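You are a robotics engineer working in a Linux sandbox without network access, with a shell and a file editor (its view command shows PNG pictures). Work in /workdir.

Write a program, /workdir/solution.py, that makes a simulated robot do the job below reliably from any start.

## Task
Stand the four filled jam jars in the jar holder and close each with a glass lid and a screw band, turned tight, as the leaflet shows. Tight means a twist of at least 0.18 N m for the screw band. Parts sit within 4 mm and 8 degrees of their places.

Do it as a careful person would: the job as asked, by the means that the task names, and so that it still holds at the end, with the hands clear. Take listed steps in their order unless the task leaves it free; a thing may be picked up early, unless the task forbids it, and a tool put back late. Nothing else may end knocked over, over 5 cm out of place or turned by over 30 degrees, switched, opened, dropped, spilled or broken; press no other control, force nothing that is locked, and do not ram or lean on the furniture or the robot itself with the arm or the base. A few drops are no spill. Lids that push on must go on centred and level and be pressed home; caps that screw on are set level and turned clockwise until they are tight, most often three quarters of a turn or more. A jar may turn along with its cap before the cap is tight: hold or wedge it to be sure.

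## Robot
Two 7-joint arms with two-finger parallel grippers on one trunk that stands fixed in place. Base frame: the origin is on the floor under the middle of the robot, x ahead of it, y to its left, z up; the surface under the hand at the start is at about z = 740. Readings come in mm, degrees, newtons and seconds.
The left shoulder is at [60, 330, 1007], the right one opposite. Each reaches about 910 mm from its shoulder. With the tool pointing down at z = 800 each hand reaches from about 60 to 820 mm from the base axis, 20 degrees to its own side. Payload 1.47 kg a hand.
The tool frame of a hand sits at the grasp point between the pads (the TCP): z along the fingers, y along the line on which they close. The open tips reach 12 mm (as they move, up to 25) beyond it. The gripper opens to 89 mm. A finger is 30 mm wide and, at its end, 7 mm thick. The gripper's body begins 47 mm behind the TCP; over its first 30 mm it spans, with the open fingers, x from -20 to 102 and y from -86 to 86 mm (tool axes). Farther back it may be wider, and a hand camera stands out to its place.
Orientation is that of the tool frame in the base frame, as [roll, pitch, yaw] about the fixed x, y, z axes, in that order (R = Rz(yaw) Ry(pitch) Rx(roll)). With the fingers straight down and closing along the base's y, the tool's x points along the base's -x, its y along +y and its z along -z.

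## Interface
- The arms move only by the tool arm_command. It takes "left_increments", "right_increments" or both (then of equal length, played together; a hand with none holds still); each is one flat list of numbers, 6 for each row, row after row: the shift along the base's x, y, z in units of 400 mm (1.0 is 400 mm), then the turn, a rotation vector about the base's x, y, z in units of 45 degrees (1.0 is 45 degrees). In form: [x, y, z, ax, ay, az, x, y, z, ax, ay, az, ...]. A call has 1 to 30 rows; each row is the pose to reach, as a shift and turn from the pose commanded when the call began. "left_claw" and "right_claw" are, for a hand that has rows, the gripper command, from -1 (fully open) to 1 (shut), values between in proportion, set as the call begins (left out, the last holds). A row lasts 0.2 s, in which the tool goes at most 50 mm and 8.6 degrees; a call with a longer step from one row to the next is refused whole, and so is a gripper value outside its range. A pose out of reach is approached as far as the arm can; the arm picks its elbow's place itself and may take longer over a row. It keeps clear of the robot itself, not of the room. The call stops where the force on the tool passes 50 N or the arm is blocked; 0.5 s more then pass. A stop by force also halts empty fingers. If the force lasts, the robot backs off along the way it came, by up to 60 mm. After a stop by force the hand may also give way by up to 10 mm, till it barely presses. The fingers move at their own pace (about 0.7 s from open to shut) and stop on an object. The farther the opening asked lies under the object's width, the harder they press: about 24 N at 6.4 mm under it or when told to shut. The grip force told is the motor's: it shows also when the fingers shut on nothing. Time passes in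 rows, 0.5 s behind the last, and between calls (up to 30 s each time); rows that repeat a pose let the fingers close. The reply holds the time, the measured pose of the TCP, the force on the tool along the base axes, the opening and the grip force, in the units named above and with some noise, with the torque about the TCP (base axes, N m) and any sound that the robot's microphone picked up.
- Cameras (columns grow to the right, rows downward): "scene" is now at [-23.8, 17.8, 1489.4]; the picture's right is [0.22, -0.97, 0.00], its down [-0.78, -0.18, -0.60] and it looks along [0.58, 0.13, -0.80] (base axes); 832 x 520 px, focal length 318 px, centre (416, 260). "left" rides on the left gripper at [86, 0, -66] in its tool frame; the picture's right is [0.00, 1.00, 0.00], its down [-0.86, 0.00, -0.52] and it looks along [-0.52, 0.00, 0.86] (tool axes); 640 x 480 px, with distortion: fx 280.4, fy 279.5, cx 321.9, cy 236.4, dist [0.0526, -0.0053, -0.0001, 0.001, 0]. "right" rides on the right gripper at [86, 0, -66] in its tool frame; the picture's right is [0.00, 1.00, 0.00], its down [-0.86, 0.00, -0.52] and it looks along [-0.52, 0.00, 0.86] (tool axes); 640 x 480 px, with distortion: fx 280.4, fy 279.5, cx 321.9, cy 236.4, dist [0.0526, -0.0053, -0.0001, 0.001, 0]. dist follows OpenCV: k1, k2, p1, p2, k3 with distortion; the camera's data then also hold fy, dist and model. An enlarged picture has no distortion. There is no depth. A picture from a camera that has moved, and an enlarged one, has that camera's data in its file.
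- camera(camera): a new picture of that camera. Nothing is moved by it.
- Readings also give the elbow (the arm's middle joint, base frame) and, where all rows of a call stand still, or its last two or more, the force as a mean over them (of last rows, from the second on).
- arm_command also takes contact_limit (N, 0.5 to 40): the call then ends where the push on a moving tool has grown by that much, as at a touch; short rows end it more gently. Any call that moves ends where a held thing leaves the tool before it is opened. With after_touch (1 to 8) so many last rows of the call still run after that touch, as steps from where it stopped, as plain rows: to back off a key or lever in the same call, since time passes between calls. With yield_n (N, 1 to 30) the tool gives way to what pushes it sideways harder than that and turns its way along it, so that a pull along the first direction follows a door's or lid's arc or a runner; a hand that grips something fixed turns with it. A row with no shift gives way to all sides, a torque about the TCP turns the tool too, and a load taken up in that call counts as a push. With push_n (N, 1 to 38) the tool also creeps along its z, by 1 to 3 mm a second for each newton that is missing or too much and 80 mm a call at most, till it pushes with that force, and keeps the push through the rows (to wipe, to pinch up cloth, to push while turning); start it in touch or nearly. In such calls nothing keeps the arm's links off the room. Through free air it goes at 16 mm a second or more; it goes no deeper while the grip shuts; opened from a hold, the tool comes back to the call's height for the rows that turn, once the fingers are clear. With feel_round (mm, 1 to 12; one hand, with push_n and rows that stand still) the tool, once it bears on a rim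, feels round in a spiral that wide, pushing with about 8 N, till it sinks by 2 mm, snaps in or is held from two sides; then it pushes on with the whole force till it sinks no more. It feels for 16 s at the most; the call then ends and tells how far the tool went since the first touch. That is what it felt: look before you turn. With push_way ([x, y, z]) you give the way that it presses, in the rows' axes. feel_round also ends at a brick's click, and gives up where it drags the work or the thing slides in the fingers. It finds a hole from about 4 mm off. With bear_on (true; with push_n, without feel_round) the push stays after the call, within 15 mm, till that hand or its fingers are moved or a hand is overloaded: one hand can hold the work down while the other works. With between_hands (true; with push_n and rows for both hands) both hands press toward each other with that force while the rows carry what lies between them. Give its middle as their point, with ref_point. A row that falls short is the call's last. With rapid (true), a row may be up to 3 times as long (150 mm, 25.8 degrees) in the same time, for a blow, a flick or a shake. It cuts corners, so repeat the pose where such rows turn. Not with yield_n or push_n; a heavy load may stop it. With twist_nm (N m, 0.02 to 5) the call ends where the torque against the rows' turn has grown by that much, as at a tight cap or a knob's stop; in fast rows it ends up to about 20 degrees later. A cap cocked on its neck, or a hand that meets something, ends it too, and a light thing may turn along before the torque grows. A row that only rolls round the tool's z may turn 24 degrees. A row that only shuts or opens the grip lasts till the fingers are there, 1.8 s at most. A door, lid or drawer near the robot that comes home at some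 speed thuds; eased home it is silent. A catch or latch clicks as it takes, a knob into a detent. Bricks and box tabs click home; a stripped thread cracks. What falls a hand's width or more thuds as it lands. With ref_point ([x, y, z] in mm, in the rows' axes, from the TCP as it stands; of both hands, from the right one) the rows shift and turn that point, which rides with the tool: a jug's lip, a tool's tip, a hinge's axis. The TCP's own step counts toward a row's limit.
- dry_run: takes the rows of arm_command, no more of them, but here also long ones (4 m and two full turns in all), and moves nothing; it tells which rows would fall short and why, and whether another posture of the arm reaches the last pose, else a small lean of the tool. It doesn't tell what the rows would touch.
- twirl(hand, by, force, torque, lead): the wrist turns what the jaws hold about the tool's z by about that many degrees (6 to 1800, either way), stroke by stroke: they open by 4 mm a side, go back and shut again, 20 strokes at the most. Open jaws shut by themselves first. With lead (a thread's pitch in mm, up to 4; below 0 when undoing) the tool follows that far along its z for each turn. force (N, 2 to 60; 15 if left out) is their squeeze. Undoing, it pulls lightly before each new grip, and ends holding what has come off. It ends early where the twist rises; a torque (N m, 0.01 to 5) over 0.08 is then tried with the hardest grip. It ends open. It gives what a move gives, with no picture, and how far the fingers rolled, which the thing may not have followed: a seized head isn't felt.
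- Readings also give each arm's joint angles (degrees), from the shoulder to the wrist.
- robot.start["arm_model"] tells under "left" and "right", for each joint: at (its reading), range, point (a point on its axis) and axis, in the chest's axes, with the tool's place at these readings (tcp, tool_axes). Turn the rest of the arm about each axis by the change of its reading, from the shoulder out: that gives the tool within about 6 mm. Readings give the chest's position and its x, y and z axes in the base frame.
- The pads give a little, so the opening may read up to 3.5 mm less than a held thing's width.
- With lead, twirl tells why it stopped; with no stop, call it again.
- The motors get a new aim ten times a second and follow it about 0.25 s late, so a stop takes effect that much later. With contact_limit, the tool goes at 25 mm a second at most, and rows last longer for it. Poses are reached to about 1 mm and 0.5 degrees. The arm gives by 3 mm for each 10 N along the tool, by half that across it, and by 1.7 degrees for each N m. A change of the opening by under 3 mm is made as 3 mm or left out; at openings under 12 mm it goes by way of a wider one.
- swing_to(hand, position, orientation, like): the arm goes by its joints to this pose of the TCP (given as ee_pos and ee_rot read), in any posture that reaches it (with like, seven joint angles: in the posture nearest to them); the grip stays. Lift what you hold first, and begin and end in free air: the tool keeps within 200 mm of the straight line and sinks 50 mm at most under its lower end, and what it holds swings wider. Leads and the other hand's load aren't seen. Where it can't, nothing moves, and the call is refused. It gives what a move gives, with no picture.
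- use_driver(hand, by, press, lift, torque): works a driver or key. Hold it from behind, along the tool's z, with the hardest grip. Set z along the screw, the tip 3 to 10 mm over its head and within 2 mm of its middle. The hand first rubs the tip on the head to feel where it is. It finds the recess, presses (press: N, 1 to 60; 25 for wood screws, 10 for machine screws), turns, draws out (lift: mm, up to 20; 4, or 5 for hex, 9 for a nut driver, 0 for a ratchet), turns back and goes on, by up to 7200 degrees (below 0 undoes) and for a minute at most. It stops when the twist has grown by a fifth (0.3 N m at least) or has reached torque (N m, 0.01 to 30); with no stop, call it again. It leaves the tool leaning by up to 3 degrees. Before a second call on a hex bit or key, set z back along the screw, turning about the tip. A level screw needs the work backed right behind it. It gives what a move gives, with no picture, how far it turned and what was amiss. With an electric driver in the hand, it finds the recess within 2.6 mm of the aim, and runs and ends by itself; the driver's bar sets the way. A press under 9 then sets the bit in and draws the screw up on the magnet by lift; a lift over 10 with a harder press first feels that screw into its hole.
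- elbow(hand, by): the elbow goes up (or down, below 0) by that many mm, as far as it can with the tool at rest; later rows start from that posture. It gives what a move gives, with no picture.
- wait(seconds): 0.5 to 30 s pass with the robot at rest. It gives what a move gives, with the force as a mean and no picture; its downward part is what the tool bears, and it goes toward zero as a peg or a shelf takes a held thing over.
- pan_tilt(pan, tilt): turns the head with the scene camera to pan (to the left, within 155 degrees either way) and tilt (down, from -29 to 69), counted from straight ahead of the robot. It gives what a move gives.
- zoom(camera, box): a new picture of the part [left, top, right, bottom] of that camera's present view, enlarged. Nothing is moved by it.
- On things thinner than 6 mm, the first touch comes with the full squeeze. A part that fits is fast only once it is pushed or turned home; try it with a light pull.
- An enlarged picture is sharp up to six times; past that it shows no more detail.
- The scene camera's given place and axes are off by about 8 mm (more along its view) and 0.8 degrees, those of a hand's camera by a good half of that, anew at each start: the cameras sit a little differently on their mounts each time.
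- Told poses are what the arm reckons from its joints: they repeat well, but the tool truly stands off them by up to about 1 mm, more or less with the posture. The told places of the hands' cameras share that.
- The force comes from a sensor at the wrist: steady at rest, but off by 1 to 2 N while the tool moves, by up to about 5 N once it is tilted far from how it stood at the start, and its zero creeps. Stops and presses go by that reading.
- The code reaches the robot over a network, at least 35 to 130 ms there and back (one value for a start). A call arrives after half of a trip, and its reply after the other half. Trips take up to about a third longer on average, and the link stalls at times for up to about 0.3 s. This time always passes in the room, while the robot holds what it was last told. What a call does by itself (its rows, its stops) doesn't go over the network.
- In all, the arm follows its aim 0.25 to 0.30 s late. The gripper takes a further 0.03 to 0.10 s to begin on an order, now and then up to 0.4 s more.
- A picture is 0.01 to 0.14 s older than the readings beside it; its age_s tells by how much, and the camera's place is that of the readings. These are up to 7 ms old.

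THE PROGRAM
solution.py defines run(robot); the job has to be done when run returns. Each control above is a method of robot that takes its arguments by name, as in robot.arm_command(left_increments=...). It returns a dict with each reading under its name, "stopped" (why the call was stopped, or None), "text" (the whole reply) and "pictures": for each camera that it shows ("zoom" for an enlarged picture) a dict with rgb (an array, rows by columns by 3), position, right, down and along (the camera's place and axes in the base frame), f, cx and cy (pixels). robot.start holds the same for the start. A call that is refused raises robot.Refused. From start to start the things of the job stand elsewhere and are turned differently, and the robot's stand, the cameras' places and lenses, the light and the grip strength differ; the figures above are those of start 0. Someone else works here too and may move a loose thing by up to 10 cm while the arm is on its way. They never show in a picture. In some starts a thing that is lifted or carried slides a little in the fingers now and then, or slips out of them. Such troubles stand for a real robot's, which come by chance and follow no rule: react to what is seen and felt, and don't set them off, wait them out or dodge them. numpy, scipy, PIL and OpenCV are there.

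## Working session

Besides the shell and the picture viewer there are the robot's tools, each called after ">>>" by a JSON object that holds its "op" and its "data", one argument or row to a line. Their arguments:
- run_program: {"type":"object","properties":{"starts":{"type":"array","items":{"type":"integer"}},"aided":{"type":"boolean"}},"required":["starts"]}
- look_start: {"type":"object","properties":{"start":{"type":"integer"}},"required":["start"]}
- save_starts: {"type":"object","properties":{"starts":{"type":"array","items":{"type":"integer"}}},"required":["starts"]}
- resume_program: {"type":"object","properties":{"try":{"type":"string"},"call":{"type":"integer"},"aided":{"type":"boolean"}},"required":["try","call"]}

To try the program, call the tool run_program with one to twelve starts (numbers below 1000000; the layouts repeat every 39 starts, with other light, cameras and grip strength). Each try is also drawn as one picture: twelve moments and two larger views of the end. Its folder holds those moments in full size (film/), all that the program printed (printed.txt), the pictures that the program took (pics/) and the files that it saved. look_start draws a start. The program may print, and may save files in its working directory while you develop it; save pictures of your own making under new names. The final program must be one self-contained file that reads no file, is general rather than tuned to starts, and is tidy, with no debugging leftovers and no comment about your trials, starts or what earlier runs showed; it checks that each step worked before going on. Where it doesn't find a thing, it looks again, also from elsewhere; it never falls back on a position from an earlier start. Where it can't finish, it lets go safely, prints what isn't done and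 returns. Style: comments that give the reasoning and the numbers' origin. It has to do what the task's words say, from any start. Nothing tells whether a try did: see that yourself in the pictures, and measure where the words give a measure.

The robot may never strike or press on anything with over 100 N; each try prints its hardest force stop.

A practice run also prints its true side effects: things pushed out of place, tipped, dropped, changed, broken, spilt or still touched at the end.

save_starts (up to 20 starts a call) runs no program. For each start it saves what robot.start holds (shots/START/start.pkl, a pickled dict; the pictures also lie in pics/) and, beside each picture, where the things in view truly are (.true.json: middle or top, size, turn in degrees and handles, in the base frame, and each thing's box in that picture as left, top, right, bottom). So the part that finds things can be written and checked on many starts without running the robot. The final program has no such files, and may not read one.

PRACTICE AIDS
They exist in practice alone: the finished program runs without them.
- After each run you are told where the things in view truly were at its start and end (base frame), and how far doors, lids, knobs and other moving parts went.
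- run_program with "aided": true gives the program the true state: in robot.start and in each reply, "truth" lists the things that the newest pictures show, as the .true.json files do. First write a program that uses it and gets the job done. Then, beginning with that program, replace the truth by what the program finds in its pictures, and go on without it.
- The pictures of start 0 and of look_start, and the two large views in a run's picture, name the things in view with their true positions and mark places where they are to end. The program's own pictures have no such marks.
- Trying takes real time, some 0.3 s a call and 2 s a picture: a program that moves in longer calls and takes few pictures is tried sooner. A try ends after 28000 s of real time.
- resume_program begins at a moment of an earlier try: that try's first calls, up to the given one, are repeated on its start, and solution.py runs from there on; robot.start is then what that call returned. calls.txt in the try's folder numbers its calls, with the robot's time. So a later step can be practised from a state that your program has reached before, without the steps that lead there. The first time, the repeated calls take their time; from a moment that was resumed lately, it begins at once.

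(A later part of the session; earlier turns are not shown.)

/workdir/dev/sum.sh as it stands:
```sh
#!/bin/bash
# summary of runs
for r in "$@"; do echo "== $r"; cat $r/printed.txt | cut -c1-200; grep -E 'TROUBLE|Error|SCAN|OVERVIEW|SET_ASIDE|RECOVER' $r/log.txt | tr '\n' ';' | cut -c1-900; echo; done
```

View /workdir/start0/pics/000_scene.png

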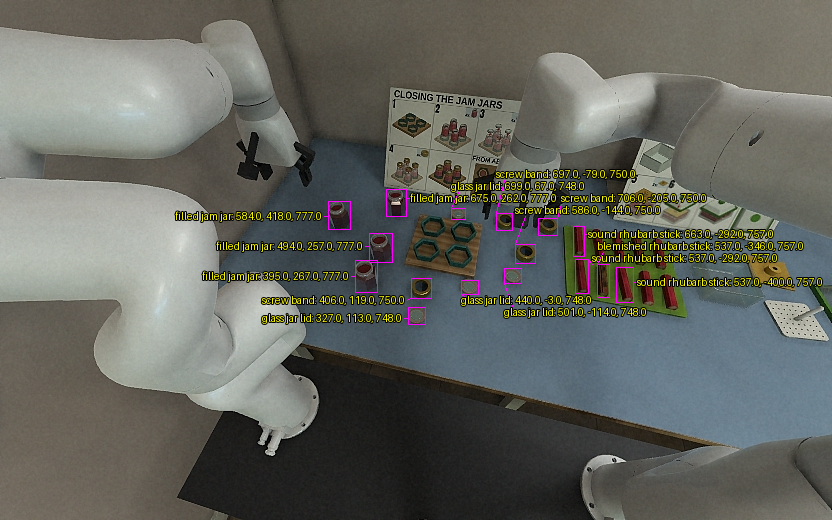

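>>> {"op": "run_program", "data": {
  "starts": [78,79,80,81,82,83,84,85,86,87],
  "aided": false
}}

```text
start 78: the program ran to its end; ended at 612 s after 391 calls; force stops 0; side effects: none; picture: runs/037_start78/film.png
truly, at the start (base frame, mm): filled jam jar middle [396.0, 266.0, 777.0], turned -42.0 degrees; glass jar lid middle [501.0, -114.0, 748.0], turned -170.0 degrees; filled jam jar middle [494.0, 257.0, 777.0], turned -145.0 degrees; glass jar lid middle [327.0, 113.0, 748.0], turned 173.0 degrees; filled jam jar middle [676.0, 262.0, 777.0], turned 166.0 degrees; glass jar lid middle [440.0, -4.0, 748.0], turned -156.0 degrees; filled jam jar middle [584.0, 418.0, 777.0], turned 105.0 degrees; glass jar lid middle [699.0, 67.0, 748.0], turned -67.0 degrees; screw band middle [406.0, 119.0, 750.0], turned 128.0 degrees; screw band middle [586.0, -144.0, 750.0], turned -36.0 degrees; screw band middle [706.0, -206.0, 750.0], turned 105.0 degrees; screw band middle [697.0, -79.0, 750.0], turned 139.0 degrees; sound rhubarb stick middle [537.0, -292.0, 757.0], turned 3.0 degrees
truly, at the end (base frame, mm): filled jam jar middle [524.0, 131.0, 791.0], turned -29.0 degrees; glass jar lid middle [616.0, 40.0, 830.0], turned -152.0 degrees; filled jam jar middle [524.0, 39.0, 791.0], turned -150.0 degrees; glass jar lid middle [525.0, 131.0, 830.0], turned 158.0 degrees; filled jam jar middle [616.0, 131.0, 791.0], turned 89.0 degrees; glass jar lid middle [524.0, 39.0, 830.0], turned -142.0 degrees; filled jam jar middle [616.0, 39.0, 791.0], turned 91.0 degrees; glass jar lid middle [615.0, 130.0, 830.0], turned -69.0 degrees; screw band middle [616.0, 131.0, 827.0], turned 34.0 degrees; screw band middle [616.0, 39.0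, 827.0], turned -122.0 degrees; screw band middle [524.0, 131.0, 827.0], turned 70.0 degrees; screw band middle [524.0, 39.0, 827.0], turned 33.0 degrees; blemished rhubarb stick middle [537.0, -346.0, 757.0], turned -2.0 degrees; sound rhubarb stick middle [537.0, -400.0, 757.0], turned 3.0 degrees; sound rhubarb stick middle [537.0, -292.0, 757.0], turned 3.0 degrees; sound rhubarb stick middle [537.0, -454.0, 757.0], turned -3.0 degrees
All four jars are closed tight.

start 79: the program ran to its end; ended at 588 s after 369 calls; force stops 0; side effects: none; picture: runs/037_start79/film.png
truly, at the start (base frame, mm): filled jam jar middle [425.0, 140.0, 777.0], turned 140.0 degrees; glass jar lid middle [564.0, -246.0, 748.0], turned -55.0 degrees; filled jam jar middle [633.0, 256.0, 777.0], turned -82.0 degrees; glass jar lid middle [651.0, -244.0, 748.0], turned -118.0 degrees; filled jam jar middle [666.0, 74.0, 777.0], turned 152.0 degrees; glass jar lid middle [424.0, -67.0, 748.0], turned -138.0 degrees; filled jam jar middle [484.0, 324.0, 777.0], turned 118.0 degrees; glass jar lid middle [718.0, -52.0, 748.0], turned -71.0 degrees; screw band middle [583.0, -342.0, 750.0], turned -40.0 degrees; screw band middle [315.0, -114.0, 750.0], turned 50.0 degrees; screw band middle [289.0, -257.0, 750.0], turned -178.0 degrees; screw band middle [808.0, -326.0, 750.0], turned -84.0 degrees; sound rhubarb stick middle [537.0, -442.0, 757.0], turned 3.0 degrees
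truly, at the end (base frame, mm): filled jam jar middle [616.0, -111.0, 791.0], turned 151.0 degrees; glass jar lid middle [525.0, -19.0, 830.0], turned -26.0 degrees; filled jam jar middle [524.0, -112.0, 791.0], turned -30.0 degrees; glass jar lid middle [616.0, -18.0, 830.0], turned -105.0 degrees; filled jam jar middle [525.0, -19.0, 791.0], turned 29.0 degrees; glass jar lid middle [524.0, -112.0, 830.0], turned -153.0 degrees; filled jam jar middle [616.0, -19.0, 791.0], turned 29.0 degrees; glass jar lid middle [616.0, -110.0, 830.0], turned -69.0 degrees; screw band middle [616.0, -111.0, 827.0], turned -111.0 degrees; screw band middle [525.0, -19.0, 827.0], turned -24.0 degrees; screw band middle [616.0, -19.0, 827.0], turned 111.0 degrees; screw band middle [524.0, -112.0, 827.0], turned -161.0 degrees; sound rhubarb stick middle [537.0, -442.0, 757.0], turned 3.0 degrees; blemished rhubarb stick middle [537.0, -496.0, 757.0], turned -2.0 degrees; sound rhubarb stick middle [663.0, -442.0, 757.0], turned 0.0 degrees; sound rhubarb stick middle [537.0, -550.0, 757.0], turned 3.0 degrees
All four jars are closed tight.

start 80: the program ran to its end; ended at 597 s after 370 calls; force stops 0; side effects: none; picture: runs/037_start80/film.png
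truly, at the start (base frame, mm): filled jam jar middle [337.0, 245.0, 777.0], turned -170.0 degrees; glass jar lid middle [394.0, -19.0, 748.0], turned 92.0 degrees; filled jam jar middle [507.0, 268.0, 777.0], turned 8.0 degrees; glass jar lid middle [728.0, 112.0, 748.0], turned -112.0 degrees; filled jam jar middle [641.0, 293.0, 777.0], turned -86.0 degrees; glass jar lid middle [565.0, -65.0, 748.0], turned -28.0 degrees; filled jam jar middle [699.0, 390.0, 777.0], turned 92.0 degrees; glass jar lid middle [398.0, 63.0, 748.0], turned 82.0 degrees; screw band middle [621.0, -142.0, 750.0], turned -169.0 degrees; screw band middle [471.0, -145.0, 750.0], turned -44.0 degrees; screw band middle [809.0, -158.0, 750.0], turned -10.0 degrees; screw band middle [723.0, -90.0, 750.0], turned 138.0 degrees; sound rhubarb stick middle [537.0, -292.0, 757.0], turned 3.0 degrees; blemished rhubarb stick middle [537.0, -346.0, 757.0], turned -2.0 degrees; sound rhubarb stick middle [663.0, -292.0, 757.0], turned 0.0 degrees; sound rhubarb stick middle [537.0, -400.0, 757.0], turned 3.0 degrees
truly, at the end (base frame, mm): filled jam jar middle [524.0, 131.0, 791.0], turned 150.0 degrees; glass jar lid middle [616.0, 132.0, 830.0], turned 120.0 degrees; filled jam jar middle [525.0, 38.0, 791.0], turned -150.0 degrees; glass jar lid middle [525.0, 39.0, 830.0], turned -128.0 degrees; filled jam jar middle [616.0, 131.0, 791.0], turned -92.0 degrees; glass jar lid middle [524.0, 131.0, 830.0], turned -14.0 degrees; filled jam jar middle [616.0, 39.0, 791.0], turned 88.0 degrees; glass jar lid middle [617.0, 40.0, 830.0], turned 94.0 degrees; screw band middle [616.0, 39.0, 827.0], turned 119.0 degrees; screw band middle [616.0, 131.0, 827.0], turned -119.0 degrees; screw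 band middle [525.0, 38.0, 827.0], turned -85.0 degrees; screw band middle [524.0, 131.0, 827.0], turned 38.0 degrees; blemished rhubarb stick middle [537.0, -346.0, 757.0], turned -2.0 degrees; sound rhubarb stick middle [537.0, -400.0, 757.0], turned 3.0 degrees; sound rhubarb stick middle [537.0, -292.0, 757.0], turned 3.0 degrees; sound rhubarb stick middle [537.0, -454.0, 757.0], turned -3.0 degrees
All four jars are closed tight.

start 81: the program ran to its end; ended at 623 s after 390 calls; force stops 0; side effects: none; picture: runs/037_start81/film.png
truly, at the start (base frame, mm): filled jam jar middle [512.0, 244.0, 777.0], turned 18.0 degrees; glass jar lid middle [543.0, 146.0, 748.0], turned 45.0 degrees; filled jam jar middle [627.0, 214.0, 777.0], turned 6.0 degrees; glass jar lid middle [650.0, -243.0, 748.0], turned -4.0 degrees; filled jam jar middle [773.0, 23.0, 777.0], turned 61.0 degrees; glass jar lid middle [655.0, 130.0, 748.0], turned 46.0 degrees; filled jam jar middle [738.0, 259.0, 777.0], turned 62.0 degrees; glass jar lid middle [783.0, 140.0, 748.0], turned 55.0 degrees; screw band middle [574.0, -272.0, 750.0], turned -100.0 degrees; screw band middle [489.0, -27.0, 750.0], turned -127.0 degrees; screw band middle [775.0, -221.0, 750.0], turned -84.0 degrees; screw band middle [759.0, -127.0, 750.0], turned 55.0 degrees; sound rhubarb stick middle [587.0, -392.0, 757.0], turned 3.0 degrees; blemished rhubarb stick middle [587.0, -446.0, 757.0], turned -2.0 degrees; sound rhubarb stick middle [713.0, -392.0, 757.0], turned 0.0 degrees
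truly, at the end (base frame, mm): filled jam jar middle [574.0, 31.0, 791.0], turned -31.0 degrees; glass jar lid middle [666.0, -61.0, 830.0], turned 30.0 degrees; filled jam jar middle [666.0, -61.0, 791.0], turned -30.0 degrees; glass jar lid middle [574.0, -60.0, 830.0], turned 10.0 degrees; filled jam jar middle [666.0, 32.0, 791.0], turned 29.0 degrees; glass jar lid middle [666.0, 32.0, 830.0], turned 30.0 degrees; filled jam jar middle [574.0, -61.0, 791.0], turned 90.0 degrees; glass jar lid middle [575.0, 31.0, 830.0], turned 38.0 degrees; screw band middle [666.0, -61.0, 827.0], turned 178.0 degrees; screw band middle [574.0, -61.0, 827.0], turned 99.0 degrees; screw band middle [666.0, 32.0, 827.0], turned -178.0 degrees; screw band middle [574.0, 31.0, 827.0], turned -19.0 degrees; sound rhubarb stick middle [587.0, -392.0, 757.0], turned 3.0 degrees; blemished rhubarb stick middle [587.0, -446.0, 757.0], turned -2.0 degrees; sound rhubarb stick middle [587.0, -500.0, 757.0], turned 4.0 degrees; sound rhubarb stick middle [587.0, -554.0, 757.0], turned -3.0 degrees
All four jars are closed tight.

start 82: the program ran to its end; ended at 621 s after 371 calls; force stops 0; side effects: none; picture: runs/037_start82/film.png
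truly, at the start (base frame, mm): filled jam jar middle [480.0, 123.0, 777.0], turned 118.0 degrees; glass jar lid middle [578.0, -235.0, 748.0], turned 49.0 degrees; filled jam jar middle [698.0, 182.0, 777.0], turned -35.0 degrees; glass jar lid middle [380.0, -6.0, 748.0], turned -50.0 degrees; filled jam jar middle [724.0, -153.0, 777.0], turned 77.0 degrees; glass jar lid middle [795.0, -407.0, 748.0], turned 21.0 degrees; filled jam jar middle [663.0, 272.0, 777.0], turned 4.0 degrees; glass jar lid middle [689.0, -291.0, 748.0], turned 163.0 degrees; screw band middle [417.0, -115.0, 750.0], turned -99.0 degrees; screw band middle [485.0, -247.0, 750.0], turned -23.0 degrees; screw band middle [290.0, -268.0, 750.0], turned -120.0 degrees; screw band middle [715.0, -14.0, 750.0], turned -165.0 degrees; sound rhubarb stick middle [537.0, -442.0, 757.0], turned 3.0 degrees; sound rhubarb stick middle [663.0, -442.0, 757.0], turned 0.0 degrees; blemished rhubarb stick middle [537.0, -496.0, 757.0], turned -2.0 degrees; sound rhubarb stick middle [663.0, -496.0, 757.0], turned 3.0 degrees
truly, at the end (base frame, mm): filled jam jar middle [616.0, -19.0, 791.0], turned 90.0 degrees; glass jar lid middle [616.0, -111.0, 830.0], turned 63.0 degrees; filled jam jar middle [524.0, -111.0, 791.0], turned -29.0 degrees; glass jar lid middle [525.0, -111.0, 830.0], turned -64.0 degrees; filled jam jar middle [616.0, -111.0, 791.0], turned 30.0 degrees; glass jar lid middle [524.0, -19.0, 830.0], turned 63.0 degrees; filled jam jar middle [524.0, -19.0, 791.0], turned -33.0 degrees; glass jar lid middle [616.0, -19.0, 830.0], turned -167.0 degrees; screw band middle [524.0, -111.0, 827.0], turned 136.0 degrees; screw band middle [616.0, -19.0, 827.0], turned -98.0 degrees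; screw band middle [524.0, -19.0, 827.0], turned 163.0 degrees; screw band middle [616.0, -111.0, 827.0], turned 97.0 degrees; sound rhubarb stick middle [537.0, -442.0, 757.0], turned 3.0 degrees; blemished rhubarb stick middle [537.0, -496.0, 757.0], turned -2.0 degrees; sound rhubarb stick middle [663.0, -442.0, 757.0], turned 0.0 degrees; sound rhubarb stick middle [537.0, -550.0, 757.0], turned 4.0 degrees
All four jars are closed tight.

start 83: the program ran to its end; ended at 621 s after 405 calls; force stops 0; side effects: none; picture: runs/037_start83/film.png
truly, at the start (base frame, mm): filled jam jar middle [413.0, 166.0, 777.0], turned 11.0 degrees; glass jar lid middle [722.0, -102.0, 748.0], turned 130.0 degrees; filled jam jar middle [339.0, 307.0, 777.0], turned 43.0 degrees; glass jar lid middle [714.0, 71.0, 748.0], turned -34.0 degrees; filled jam jar middle [647.0, 186.0, 777.0], turned 137.0 degrees; glass jar lid middle [541.0, -189.0, 748.0], turned -53.0 degrees; filled jam jar middle [694.0, 363.0, 777.0], turned -120.0 degrees; glass jar lid middle [435.0, -119.0, 748.0], turned 53.0 degrees; screw band middle [352.0, -180.0, 750.0], turned 64.0 degrees; screw band middle [373.0, 41.0, 750.0], turned 149.0 degrees; screw band middle [710.0, -254.0, 750.0], turned -123.0 degrees; screw band middle [483.0, -292.0, 750.0], turned -121.0 degrees; sound rhubarb stick middle [537.0, -392.0, 757.0], turned 3.0 degrees; blemished rhubarb stick middle [537.0, -446.0, 757.0], turned -2.0 degrees; sound rhubarb stick middle [663.0, -392.0, 757.0], turned 0.0 degrees
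truly, at the end (base frame, mm): filled jam jar middle [615.0, 31.0, 791.0], turned 29.0 degrees; glass jar lid middle [616.0, 31.0, 830.0], turned 140.0 degrees; filled jam jar middle [616.0, -61.0, 791.0], turned 28.0 degrees; glass jar lid middle [616.0, -60.0, 830.0], turned -53.0 degrees; filled jam jar middle [524.0, 31.0, 791.0], turned 150.0 degrees; glass jar lid middle [524.0, 31.0, 830.0], turned -23.0 degrees; filled jam jar middle [524.0, -62.0, 791.0], turned 89.0 degrees; glass jar lid middle [524.0, -61.0, 830.0], turned 67.0 degrees; screw band middle [524.0, 31.0, 827.0], turned -23.0 degrees; screw band middle [616.0, -61.0, 827.0], turned 43.0 degrees; screw band middle [615.0, 31.0, 827.0], turned 158.0 degrees; screw band middle [524.0, -62.0, 827.0], turned -166.0 degrees; sound rhubarb stick middle [537.0, -392.0, 757.0], turned 3.0 degrees; blemished rhubarb stick middle [537.0, -446.0, 757.0], turned -2.0 degrees; sound rhubarb stick middle [537.0, -500.0, 757.0], turned 3.0 degrees; sound rhubarb stick middle [663.0, -392.0, 757.0], turned 0.0 degrees
Trouble: the left arm was stopped in row 5 (left hand): the held thing left the tool; the commanded pose is now the measured one.
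All four jars are closed tight.

start 84: the program ran to its end; ended at 568 s after 367 calls; force stops 0; side effects: none; picture: runs/037_start84/film.png
truly, at the start (base frame, mm): filled jam jar middle [725.0, 110.0, 777.0], turned -133.0 degrees; glass jar lid middle [415.0, 16.0, 748.0], turned 23.0 degrees; filled jam jar middle [479.0, 243.0, 777.0], turned -89.0 degrees; glass jar lid middle [596.0, -134.0, 748.0], turned -173.0 degrees; filled jam jar middle [590.0, 228.0, 777.0], turned 178.0 degrees; glass jar lid middle [354.0, -77.0, 748.0], turned -167.0 degrees; filled jam jar middle [288.0, 255.0, 777.0], turned -22.0 degrees; glass jar lid middle [730.0, -51.0, 748.0], turned 169.0 degrees; screw band middle [436.0, -114.0, 750.0], turned -15.0 degrees; screw band middle [777.0, -314.0, 750.0], turned 151.0 degrees; screw band middle [505.0, -229.0, 750.0], turned -89.0 degrees; screw band middle [618.0, -244.0, 750.0], turned -86.0 degrees; sound rhubarb stick middle [537.0, -342.0, 757.0], turned 3.0 degrees; blemished rhubarb stick middle [537.0, -396.0, 757.0], turned -2.0 degrees; sound rhubarb stick middle [537.0, -450.0, 757.0], turned 4.0 degrees; sound rhubarb stick middle [663.0, -342.0, 757.0], turned 0.0 degrees
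truly, at the end (base frame, mm): filled jam jar middle [616.0, -10.0, 791.0], turned 88.0 degrees; glass jar lid middle [616.0, 81.0, 830.0], turned -12.0 degrees; filled jam jar middle [524.0, -11.0, 791.0], turned -33.0 degrees; glass jar lid middle [524.0, -10.0, 830.0], turned -177.0 degrees; filled jam jar middle [616.0, 82.0, 791.0], turned 151.0 degrees; glass jar lid middle [616.0, -10.0, 830.0], turned 176.0 degrees; filled jam jar middle [524.0, 81.0, 791.0], turned 28.0 degrees; glass jar lid middle [524.0, 82.0, 830.0], turned 178.0 degrees; screw band middle [616.0, 82.0, 827.0], turned -81.0 degrees; screw band middle [524.0, 81.0, 827.0], turned 81.0 degrees; screw band middle [616.0, -10.0, 827.0], turned -179.0 degrees; screw band middle [524.0, -11.0, 827.0], turned -129.0 degrees; sound rhubarb stick middle [537.0, -342.0, 757.0], turned 3.0 degrees; blemished rhubarb stick middle [537.0, -396.0, 757.0], turned -2.0 degrees; sound rhubarb stick middle [537.0, -450.0, 757.0], turned 4.0 degrees; sound rhubarb stick middle [537.0, -504.0, 757.0], turned -3.0 degrees
All four jars are closed tight.

start 85: the program ran to its end; ended at 571 s after 369 calls; force stops 0; side effects: none; picture: runs/037_start85/film.png
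truly, at the start (base frame, mm): filled jam jar middle [624.0, 94.0, 777.0], turned 180.0 degrees; glass jar lid middle [396.0, -108.0, 748.0], turned 113.0 degrees; filled jam jar middle [392.0, 139.0, 777.0], turned 104.0 degrees; glass jar lid middle [476.0, 13.0, 748.0], turned -118.0 degrees; filled jam jar middle [779.0, -67.0, 777.0], turned 94.0 degrees; glass jar lid middle [470.0, -178.0, 748.0], turned 105.0 degrees; filled jam jar middle [573.0, 256.0, 777.0], turned 148.0 degrees; glass jar lid middle [789.0, -145.0, 748.0], turned 122.0 degrees; screw band middle [595.0, -282.0, 750.0], turned 177.0 degrees; screw band middle [716.0, -291.0, 750.0], turned 110.0 degrees; screw band middle [690.0, -201.0, 750.0], turned 142.0 degrees; screw band middle [803.0, -357.0, 750.0], turned 97.0 degrees; sound rhubarb stick middle [587.0, -442.0, 757.0], turned 3.0 degrees; blemished rhubarb stick middle [587.0, -496.0, 757.0], turned -2.0 degrees
truly, at the end (base frame, mm): filled jam jar middle [666.0, -19.0, 791.0], turned -150.0 degrees; glass jar lid middle [667.0, -111.0, 830.0], turned 100.0 degrees; filled jam jar middle [666.0, -111.0, 791.0], turned 151.0 degrees; glass jar lid middle [573.0, -19.0, 830.0], turned -133.0 degrees; filled jam jar middle [574.0, -111.0, 791.0], turned 89.0 degrees; glass jar lid middle [665.0, -18.0, 830.0], turned 118.0 degrees; filled jam jar middle [574.0, -18.0, 791.0], turned 150.0 degrees; glass jar lid middle [575.0, -112.0, 830.0], turned 137.0 degrees; screw band middle [666.0, -111.0, 827.0], turned 97.0 degrees; screw band middle [666.0, -19.0, 827.0], turned 42.0 degrees; screw band middle [574.0, -18.0, 827.0], turned 102.0 degrees; screw band middle [574.0, -111.0, 827.0], turned 19.0 degrees; sound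 rhubarb stick middle [587.0, -442.0, 757.0], turned 3.0 degrees; blemished rhubarb stick middle [587.0, -496.0, 757.0], turned -2.0 degrees; sound rhubarb stick middle [587.0, -550.0, 757.0], turned 4.0 degrees; sound rhubarb stick middle [713.0, -442.0, 757.0], turned 0.0 degrees
All four jars are closed tight.

start 86: the program ran to its end; ended at 577 s after 374 calls; force stops 0; side effects: none; picture: runs/037_start86/film.png
truly, at the start (base frame, mm): filled jam jar middle [616.0, 230.0, 777.0], turned -78.0 degrees; glass jar lid middle [912.0, -244.0, 748.0], turned -115.0 degrees; filled jam jar middle [457.0, 141.0, 777.0], turned -81.0 degrees; glass jar lid middle [608.0, -197.0, 748.0], turned -147.0 degrees; filled jam jar middle [708.0, 176.0, 777.0], turned -98.0 degrees; glass jar lid middle [473.0, -124.0, 748.0], turned -13.0 degrees; filled jam jar middle [749.0, 333.0, 777.0], turned 22.0 degrees; glass jar lid middle [785.0, 5.0, 748.0], turned 151.0 degrees; screw band middle [436.0, -39.0, 750.0], turned -133.0 degrees; screw band middle [598.0, -278.0, 750.0], turned 62.0 degrees; screw band middle [487.0, -290.0, 750.0], turned 108.0 degrees; screw band middle [769.0, -176.0, 750.0], turned -70.0 degrees; sound rhubarb stick middle [587.0, -392.0, 757.0], turned 3.0 degrees; blemished rhubarb stick middle [587.0, -446.0, 757.0], turned -2.0 degrees; sound rhubarb stick middle [713.0, -392.0, 757.0], turned 0.0 degrees
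truly, at the end (base frame, mm): filled jam jar middle [574.0, 31.0, 791.0], turned -90.0 degrees; glass jar lid middle [574.0, 32.0, 830.0], turned -86.0 degrees; filled jam jar middle [666.0, -60.0, 791.0], turned -30.0 degrees; glass jar lid middle [666.0, 30.0, 830.0], turned -115.0 degrees; filled jam jar middle [666.0, 31.0, 791.0], turned -150.0 degrees; glass jar lid middle [667.0, -60.0, 830.0], turned -14.0 degrees; filled jam jar middle [573.0, -60.0, 791.0], turned -30.0 degrees; glass jar lid middle [574.0, -61.0, 830.0], turned 148.0 degrees; screw band middle [666.0, 31.0, 827.0], turned 125.0 degrees; screw band middle [573.0, -60.0, 827.0], turned -37.0 degrees; screw band middle [666.0, -60.0, 827.0], turned 33.0 degrees; screw band middle [574.0, 31.0, 827.0], turned -159.0 degrees; sound rhubarb stick middle [587.0, -392.0, 757.0], turned 3.0 degrees; blemished rhubarb stick middle [587.0, -446.0, 757.0], turned -2.0 degrees; sound rhubarb stick middle [587.0, -500.0, 757.0], turned 4.0 degrees; sound rhubarb stick middle [587.0, -554.0, 757.0], turned -3.0 degrees
All four jars are closed tight.

start 87: the program ran to its end; ended at 599 s after 370 calls; force stops 0; side effects: none; picture: runs/037_start87/film.png
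truly, at the start (base frame, mm): filled jam jar middle [654.0, 246.0, 777.0], turned 104.0 degrees; glass jar lid middle [724.0, 8.0, 748.0], turned -66.0 degrees; filled jam jar middle [347.0, 331.0, 777.0], turned 72.0 degrees; glass jar lid middle [413.0, -231.0, 748.0], turned -114.0 degrees; filled jam jar middle [578.0, 374.0, 777.0], turned 47.0 degrees; glass jar lid middle [686.0, -112.0, 748.0], turned 39.0 degrees; filled jam jar middle [414.0, 28.0, 777.0], turned -124.0 degrees; glass jar lid middle [718.0, 136.0, 748.0], turned 38.0 degrees; screw band middle [545.0, -220.0, 750.0], turned 42.0 degrees; screw band middle [322.0, 25.0, 750.0], turned -10.0 degrees; screw band middle [698.0, -245.0, 750.0], turned -16.0 degrees; screw band middle [789.0, -228.0, 750.0], turned 142.0 degrees; sound rhubarb stick middle [537.0, -342.0, 757.0], turned 3.0 degrees; blemished rhubarb stick middle [537.0, -396.0, 757.0], turned -2.0 degrees; sound rhubarb stick middle [663.0, -342.0, 757.0], turned 0.0 degrees; sound rhubarb stick middle [537.0, -450.0, 757.0], turned 4.0 degrees
truly, at the end (base frame, mm): filled jam jar middle [616.0, -11.0, 791.0], turned 89.0 degrees; glass jar lid middle [616.0, -12.0, 830.0], turned -67.0 degrees; filled jam jar middle [524.0, 81.0, 791.0], turned -29.0 degrees; glass jar lid middle [617.0, 81.0, 830.0], turned -89.0 degrees; filled jam jar middle [616.0, 81.0, 791.0], turned 29.0 degrees; glass jar lid middle [525.0, -11.0, 830.0], turned 52.0 degrees; filled jam jar middle [525.0, -11.0, 791.0], turned -150.0 degrees; glass jar lid middle [525.0, 81.0, 830.0], turned 21.0 degrees; screw band middle [616.0, 81.0, 827.0], turned -32.0 degrees; screw band middle [616.0, -11.0, 827.0], turned -92.0 degrees; screw band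 middle [525.0, -11.0, 827.0], turned -125.0 degrees; screw band middle [524.0, 81.0, 827.0], turned 69.0 degrees; sound rhubarb stick middle [537.0, -342.0, 757.0], turned 3.0 degrees; blemished rhubarb stick middle [537.0, -396.0, 757.0], turned -2.0 degrees; sound rhubarb stick middle [537.0, -450.0, 757.0], turned 4.0 degrees; sound rhubarb stick middle [537.0, -504.0, 757.0], turned -3.0 degrees
All four jars are closed tight.
```

```bash
cd /workdir && dev/sum.sh runs/037_*; grep -h 'twirl' runs/037_start8[0-3]/log.txt | sed 's/q \[.*\] t/t/' | cut -c1-330
```

```text
== runs/037_start78
All four jars are closed tight.
[0] OVERVIEW ;[34] SCAN left jar [584.7, 418.0, 740.0];

== runs/037_start79
All four jars are closed tight.
[0] OVERVIEW ;

== runs/037_start80
All four jars are closed tight.
[0] OVERVIEW ;

== runs/037_start81
All four jars are closed tight.
[0] OVERVIEW ;[58] SCAN left jar [738.8, 259.5, 740.0];[108] OVERVIEW;

== runs/037_start82
All four jars are closed tight.
[0] OVERVIEW ;

== runs/037_start83
Trouble: the left arm was stopped in row 5 (left hand): the held thing left the tool; the commanded pose is now the measured one.
All four jars are closed tight.
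[0] OVERVIEW ;[62] RECOVER;[63] OVERVIEW;

== runs/037_start84
All four jars are closed tight.
[0] OVERVIEW ;

== runs/037_start85
All four jars are closed tight.
[0] OVERVIEW ;

== runs/037_start86
All four jars are closed tight.
[0] OVERVIEW ;

== runs/037_start87
All four jars are closed tight.
[0] OVERVIEW ;

[331]     twirl r [523.   39.1 843.7] [180.   -0.2 -24.5] F [0.3, 0.2, -0.2] gap 65.5 t 446.2  the twist at the wrist rose to the torque asked for {'fingers rolled': 479.0, 'strokes': 5}
[342]     twirl r [523.6 130.8 844.1] [-179.9    0.2   -3.7] F [0.1, 0.0, -0.4] gap 64.7 t 494.9  the twist at the wrist rose to the torque asked for {'fingers rolled': 459.0, 'strokes': 5}
[353]     twirl r [615.4  39.1 844.6] [-179.3   -0.2  -21.1] F [0.6, 0.1, -0.7] gap 65.5 t 542.1  the twist at the wrist rose to the torque asked for {'fingers rolled': 476.0, 'strokes': 5}
[365]     twirl l [616.2 131.6 843.9] [-179.7    0.2 -106.8] F [-0.7, 0.9, 0.0] gap 65.1 t 591.8  the twist at the wrist rose to the torque asked for {'fingers rolled': 475.0, 'strokes': 5}
[350]     twirl r [573.4 -60.8 842.8] [-179.9   -0.4  -19.7] F [0.1, -0.4, 0.1] gap 65.6 t 474.1  the twist at the wrist rose to the torque asked for {'fingers rolled': 464.0, 'strokes': 5}
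[361]     twirl r [574.2  31.  843.6] [179.5   0.  -58.5] F [0.4, -0.1, 0.0] gap 64.9 t 519.0  the twist at the wrist rose to the torque asked for {'fingers rolled': 445.0, 'strokes': 5}
[372]     twirl r [666.6 -60.7 844.7] [179.9   0.1 -10.1] F [0.1, 0.1, -0.1] gap 66.0 t 567.1  the twist at the wrist rose to the torque asked for {'fingers rolled': 454.0, 'strokes': 5}
[385]     twirl l [666.1  31.5 843.3] [179.7   0.7 -91.2] F [-0.2, 0.6, -0.1] gap 64.9 t 618.5  the twist at the wrist rose to the torque asked for {'fingers rolled': 450.0, 'strokes': 5}
[332]     twirl l [ 524.  -110.5  844.6] [-179.9   -0.3 -101.9] F [-0.4, 0.0, -0.1] gap 65.1 t 470.1  the twist at the wrist rose to the torque asked for {'fingers rolled': 476.0, 'strokes': 5}
[343]     twirl l [524.  -18.4 843.8] [ 179.9    0.  -107.3] F [-0.2, -0.1, 0.1] gap 65.1 t 516.5  the twist at the wrist rose to the torque asked for {'fingers rolled': 470.0, 'strokes': 5}
[355]     twirl r [ 616.2 -111.3  843.3] [179.7  -0.1  -9.7] F [0.4, -0.3, 0.0] gap 65.1 t 565.8  the twist at the wrist rose to the torque asked for {'fingers rolled': 448.0, 'strokes': 5}
[366]     twirl r [617.  -19.6 845.1] [-179.6   -0.9  -11.1] F [0.3, -0.3, 0.1] gap 64.8 t 615.5  the twist at the wrist rose to the torque asked for {'fingers rolled': 469.0, 'strokes': 5}
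[367]     twirl l [523.7 -60.9 846. ] [ 179.7   -0.2 -104.3] F [0.3, 0.1, -0.1] gap 64.8 t 477.8  the twist at the wrist rose to the torque asked for {'fingers rolled': 460.0, 'strokes': 5}
[378]     twirl l [523.4  31.3 844.4] [-179.3    0.  -104.4] F [0.0, -0.1, 0.1] gap 65.3 t 523.8  the twist at the wrist rose to the torque asked for {'fingers rolled': 460.0, 'strokes': 5}
[389]     twirl l [615.8 -59.5 843.3] [-179.9    0.6  -96.6] F [0.2, 0.2, 0.1] gap 65.5 t 569.6  the twist at the wrist rose to the torque asked for {'fingers rolled': 461.0, 'strokes': 5}
[400]     twirl l [615.8  32.4 843.9] [ 179.8    0.2 -113.9] F [0.4, 0.1, 0.2] gap 65.5 t 616.7  the twist at the wrist rose to the torque asked for {'fingers rolled': 466.0, 'strokes': 5}
```

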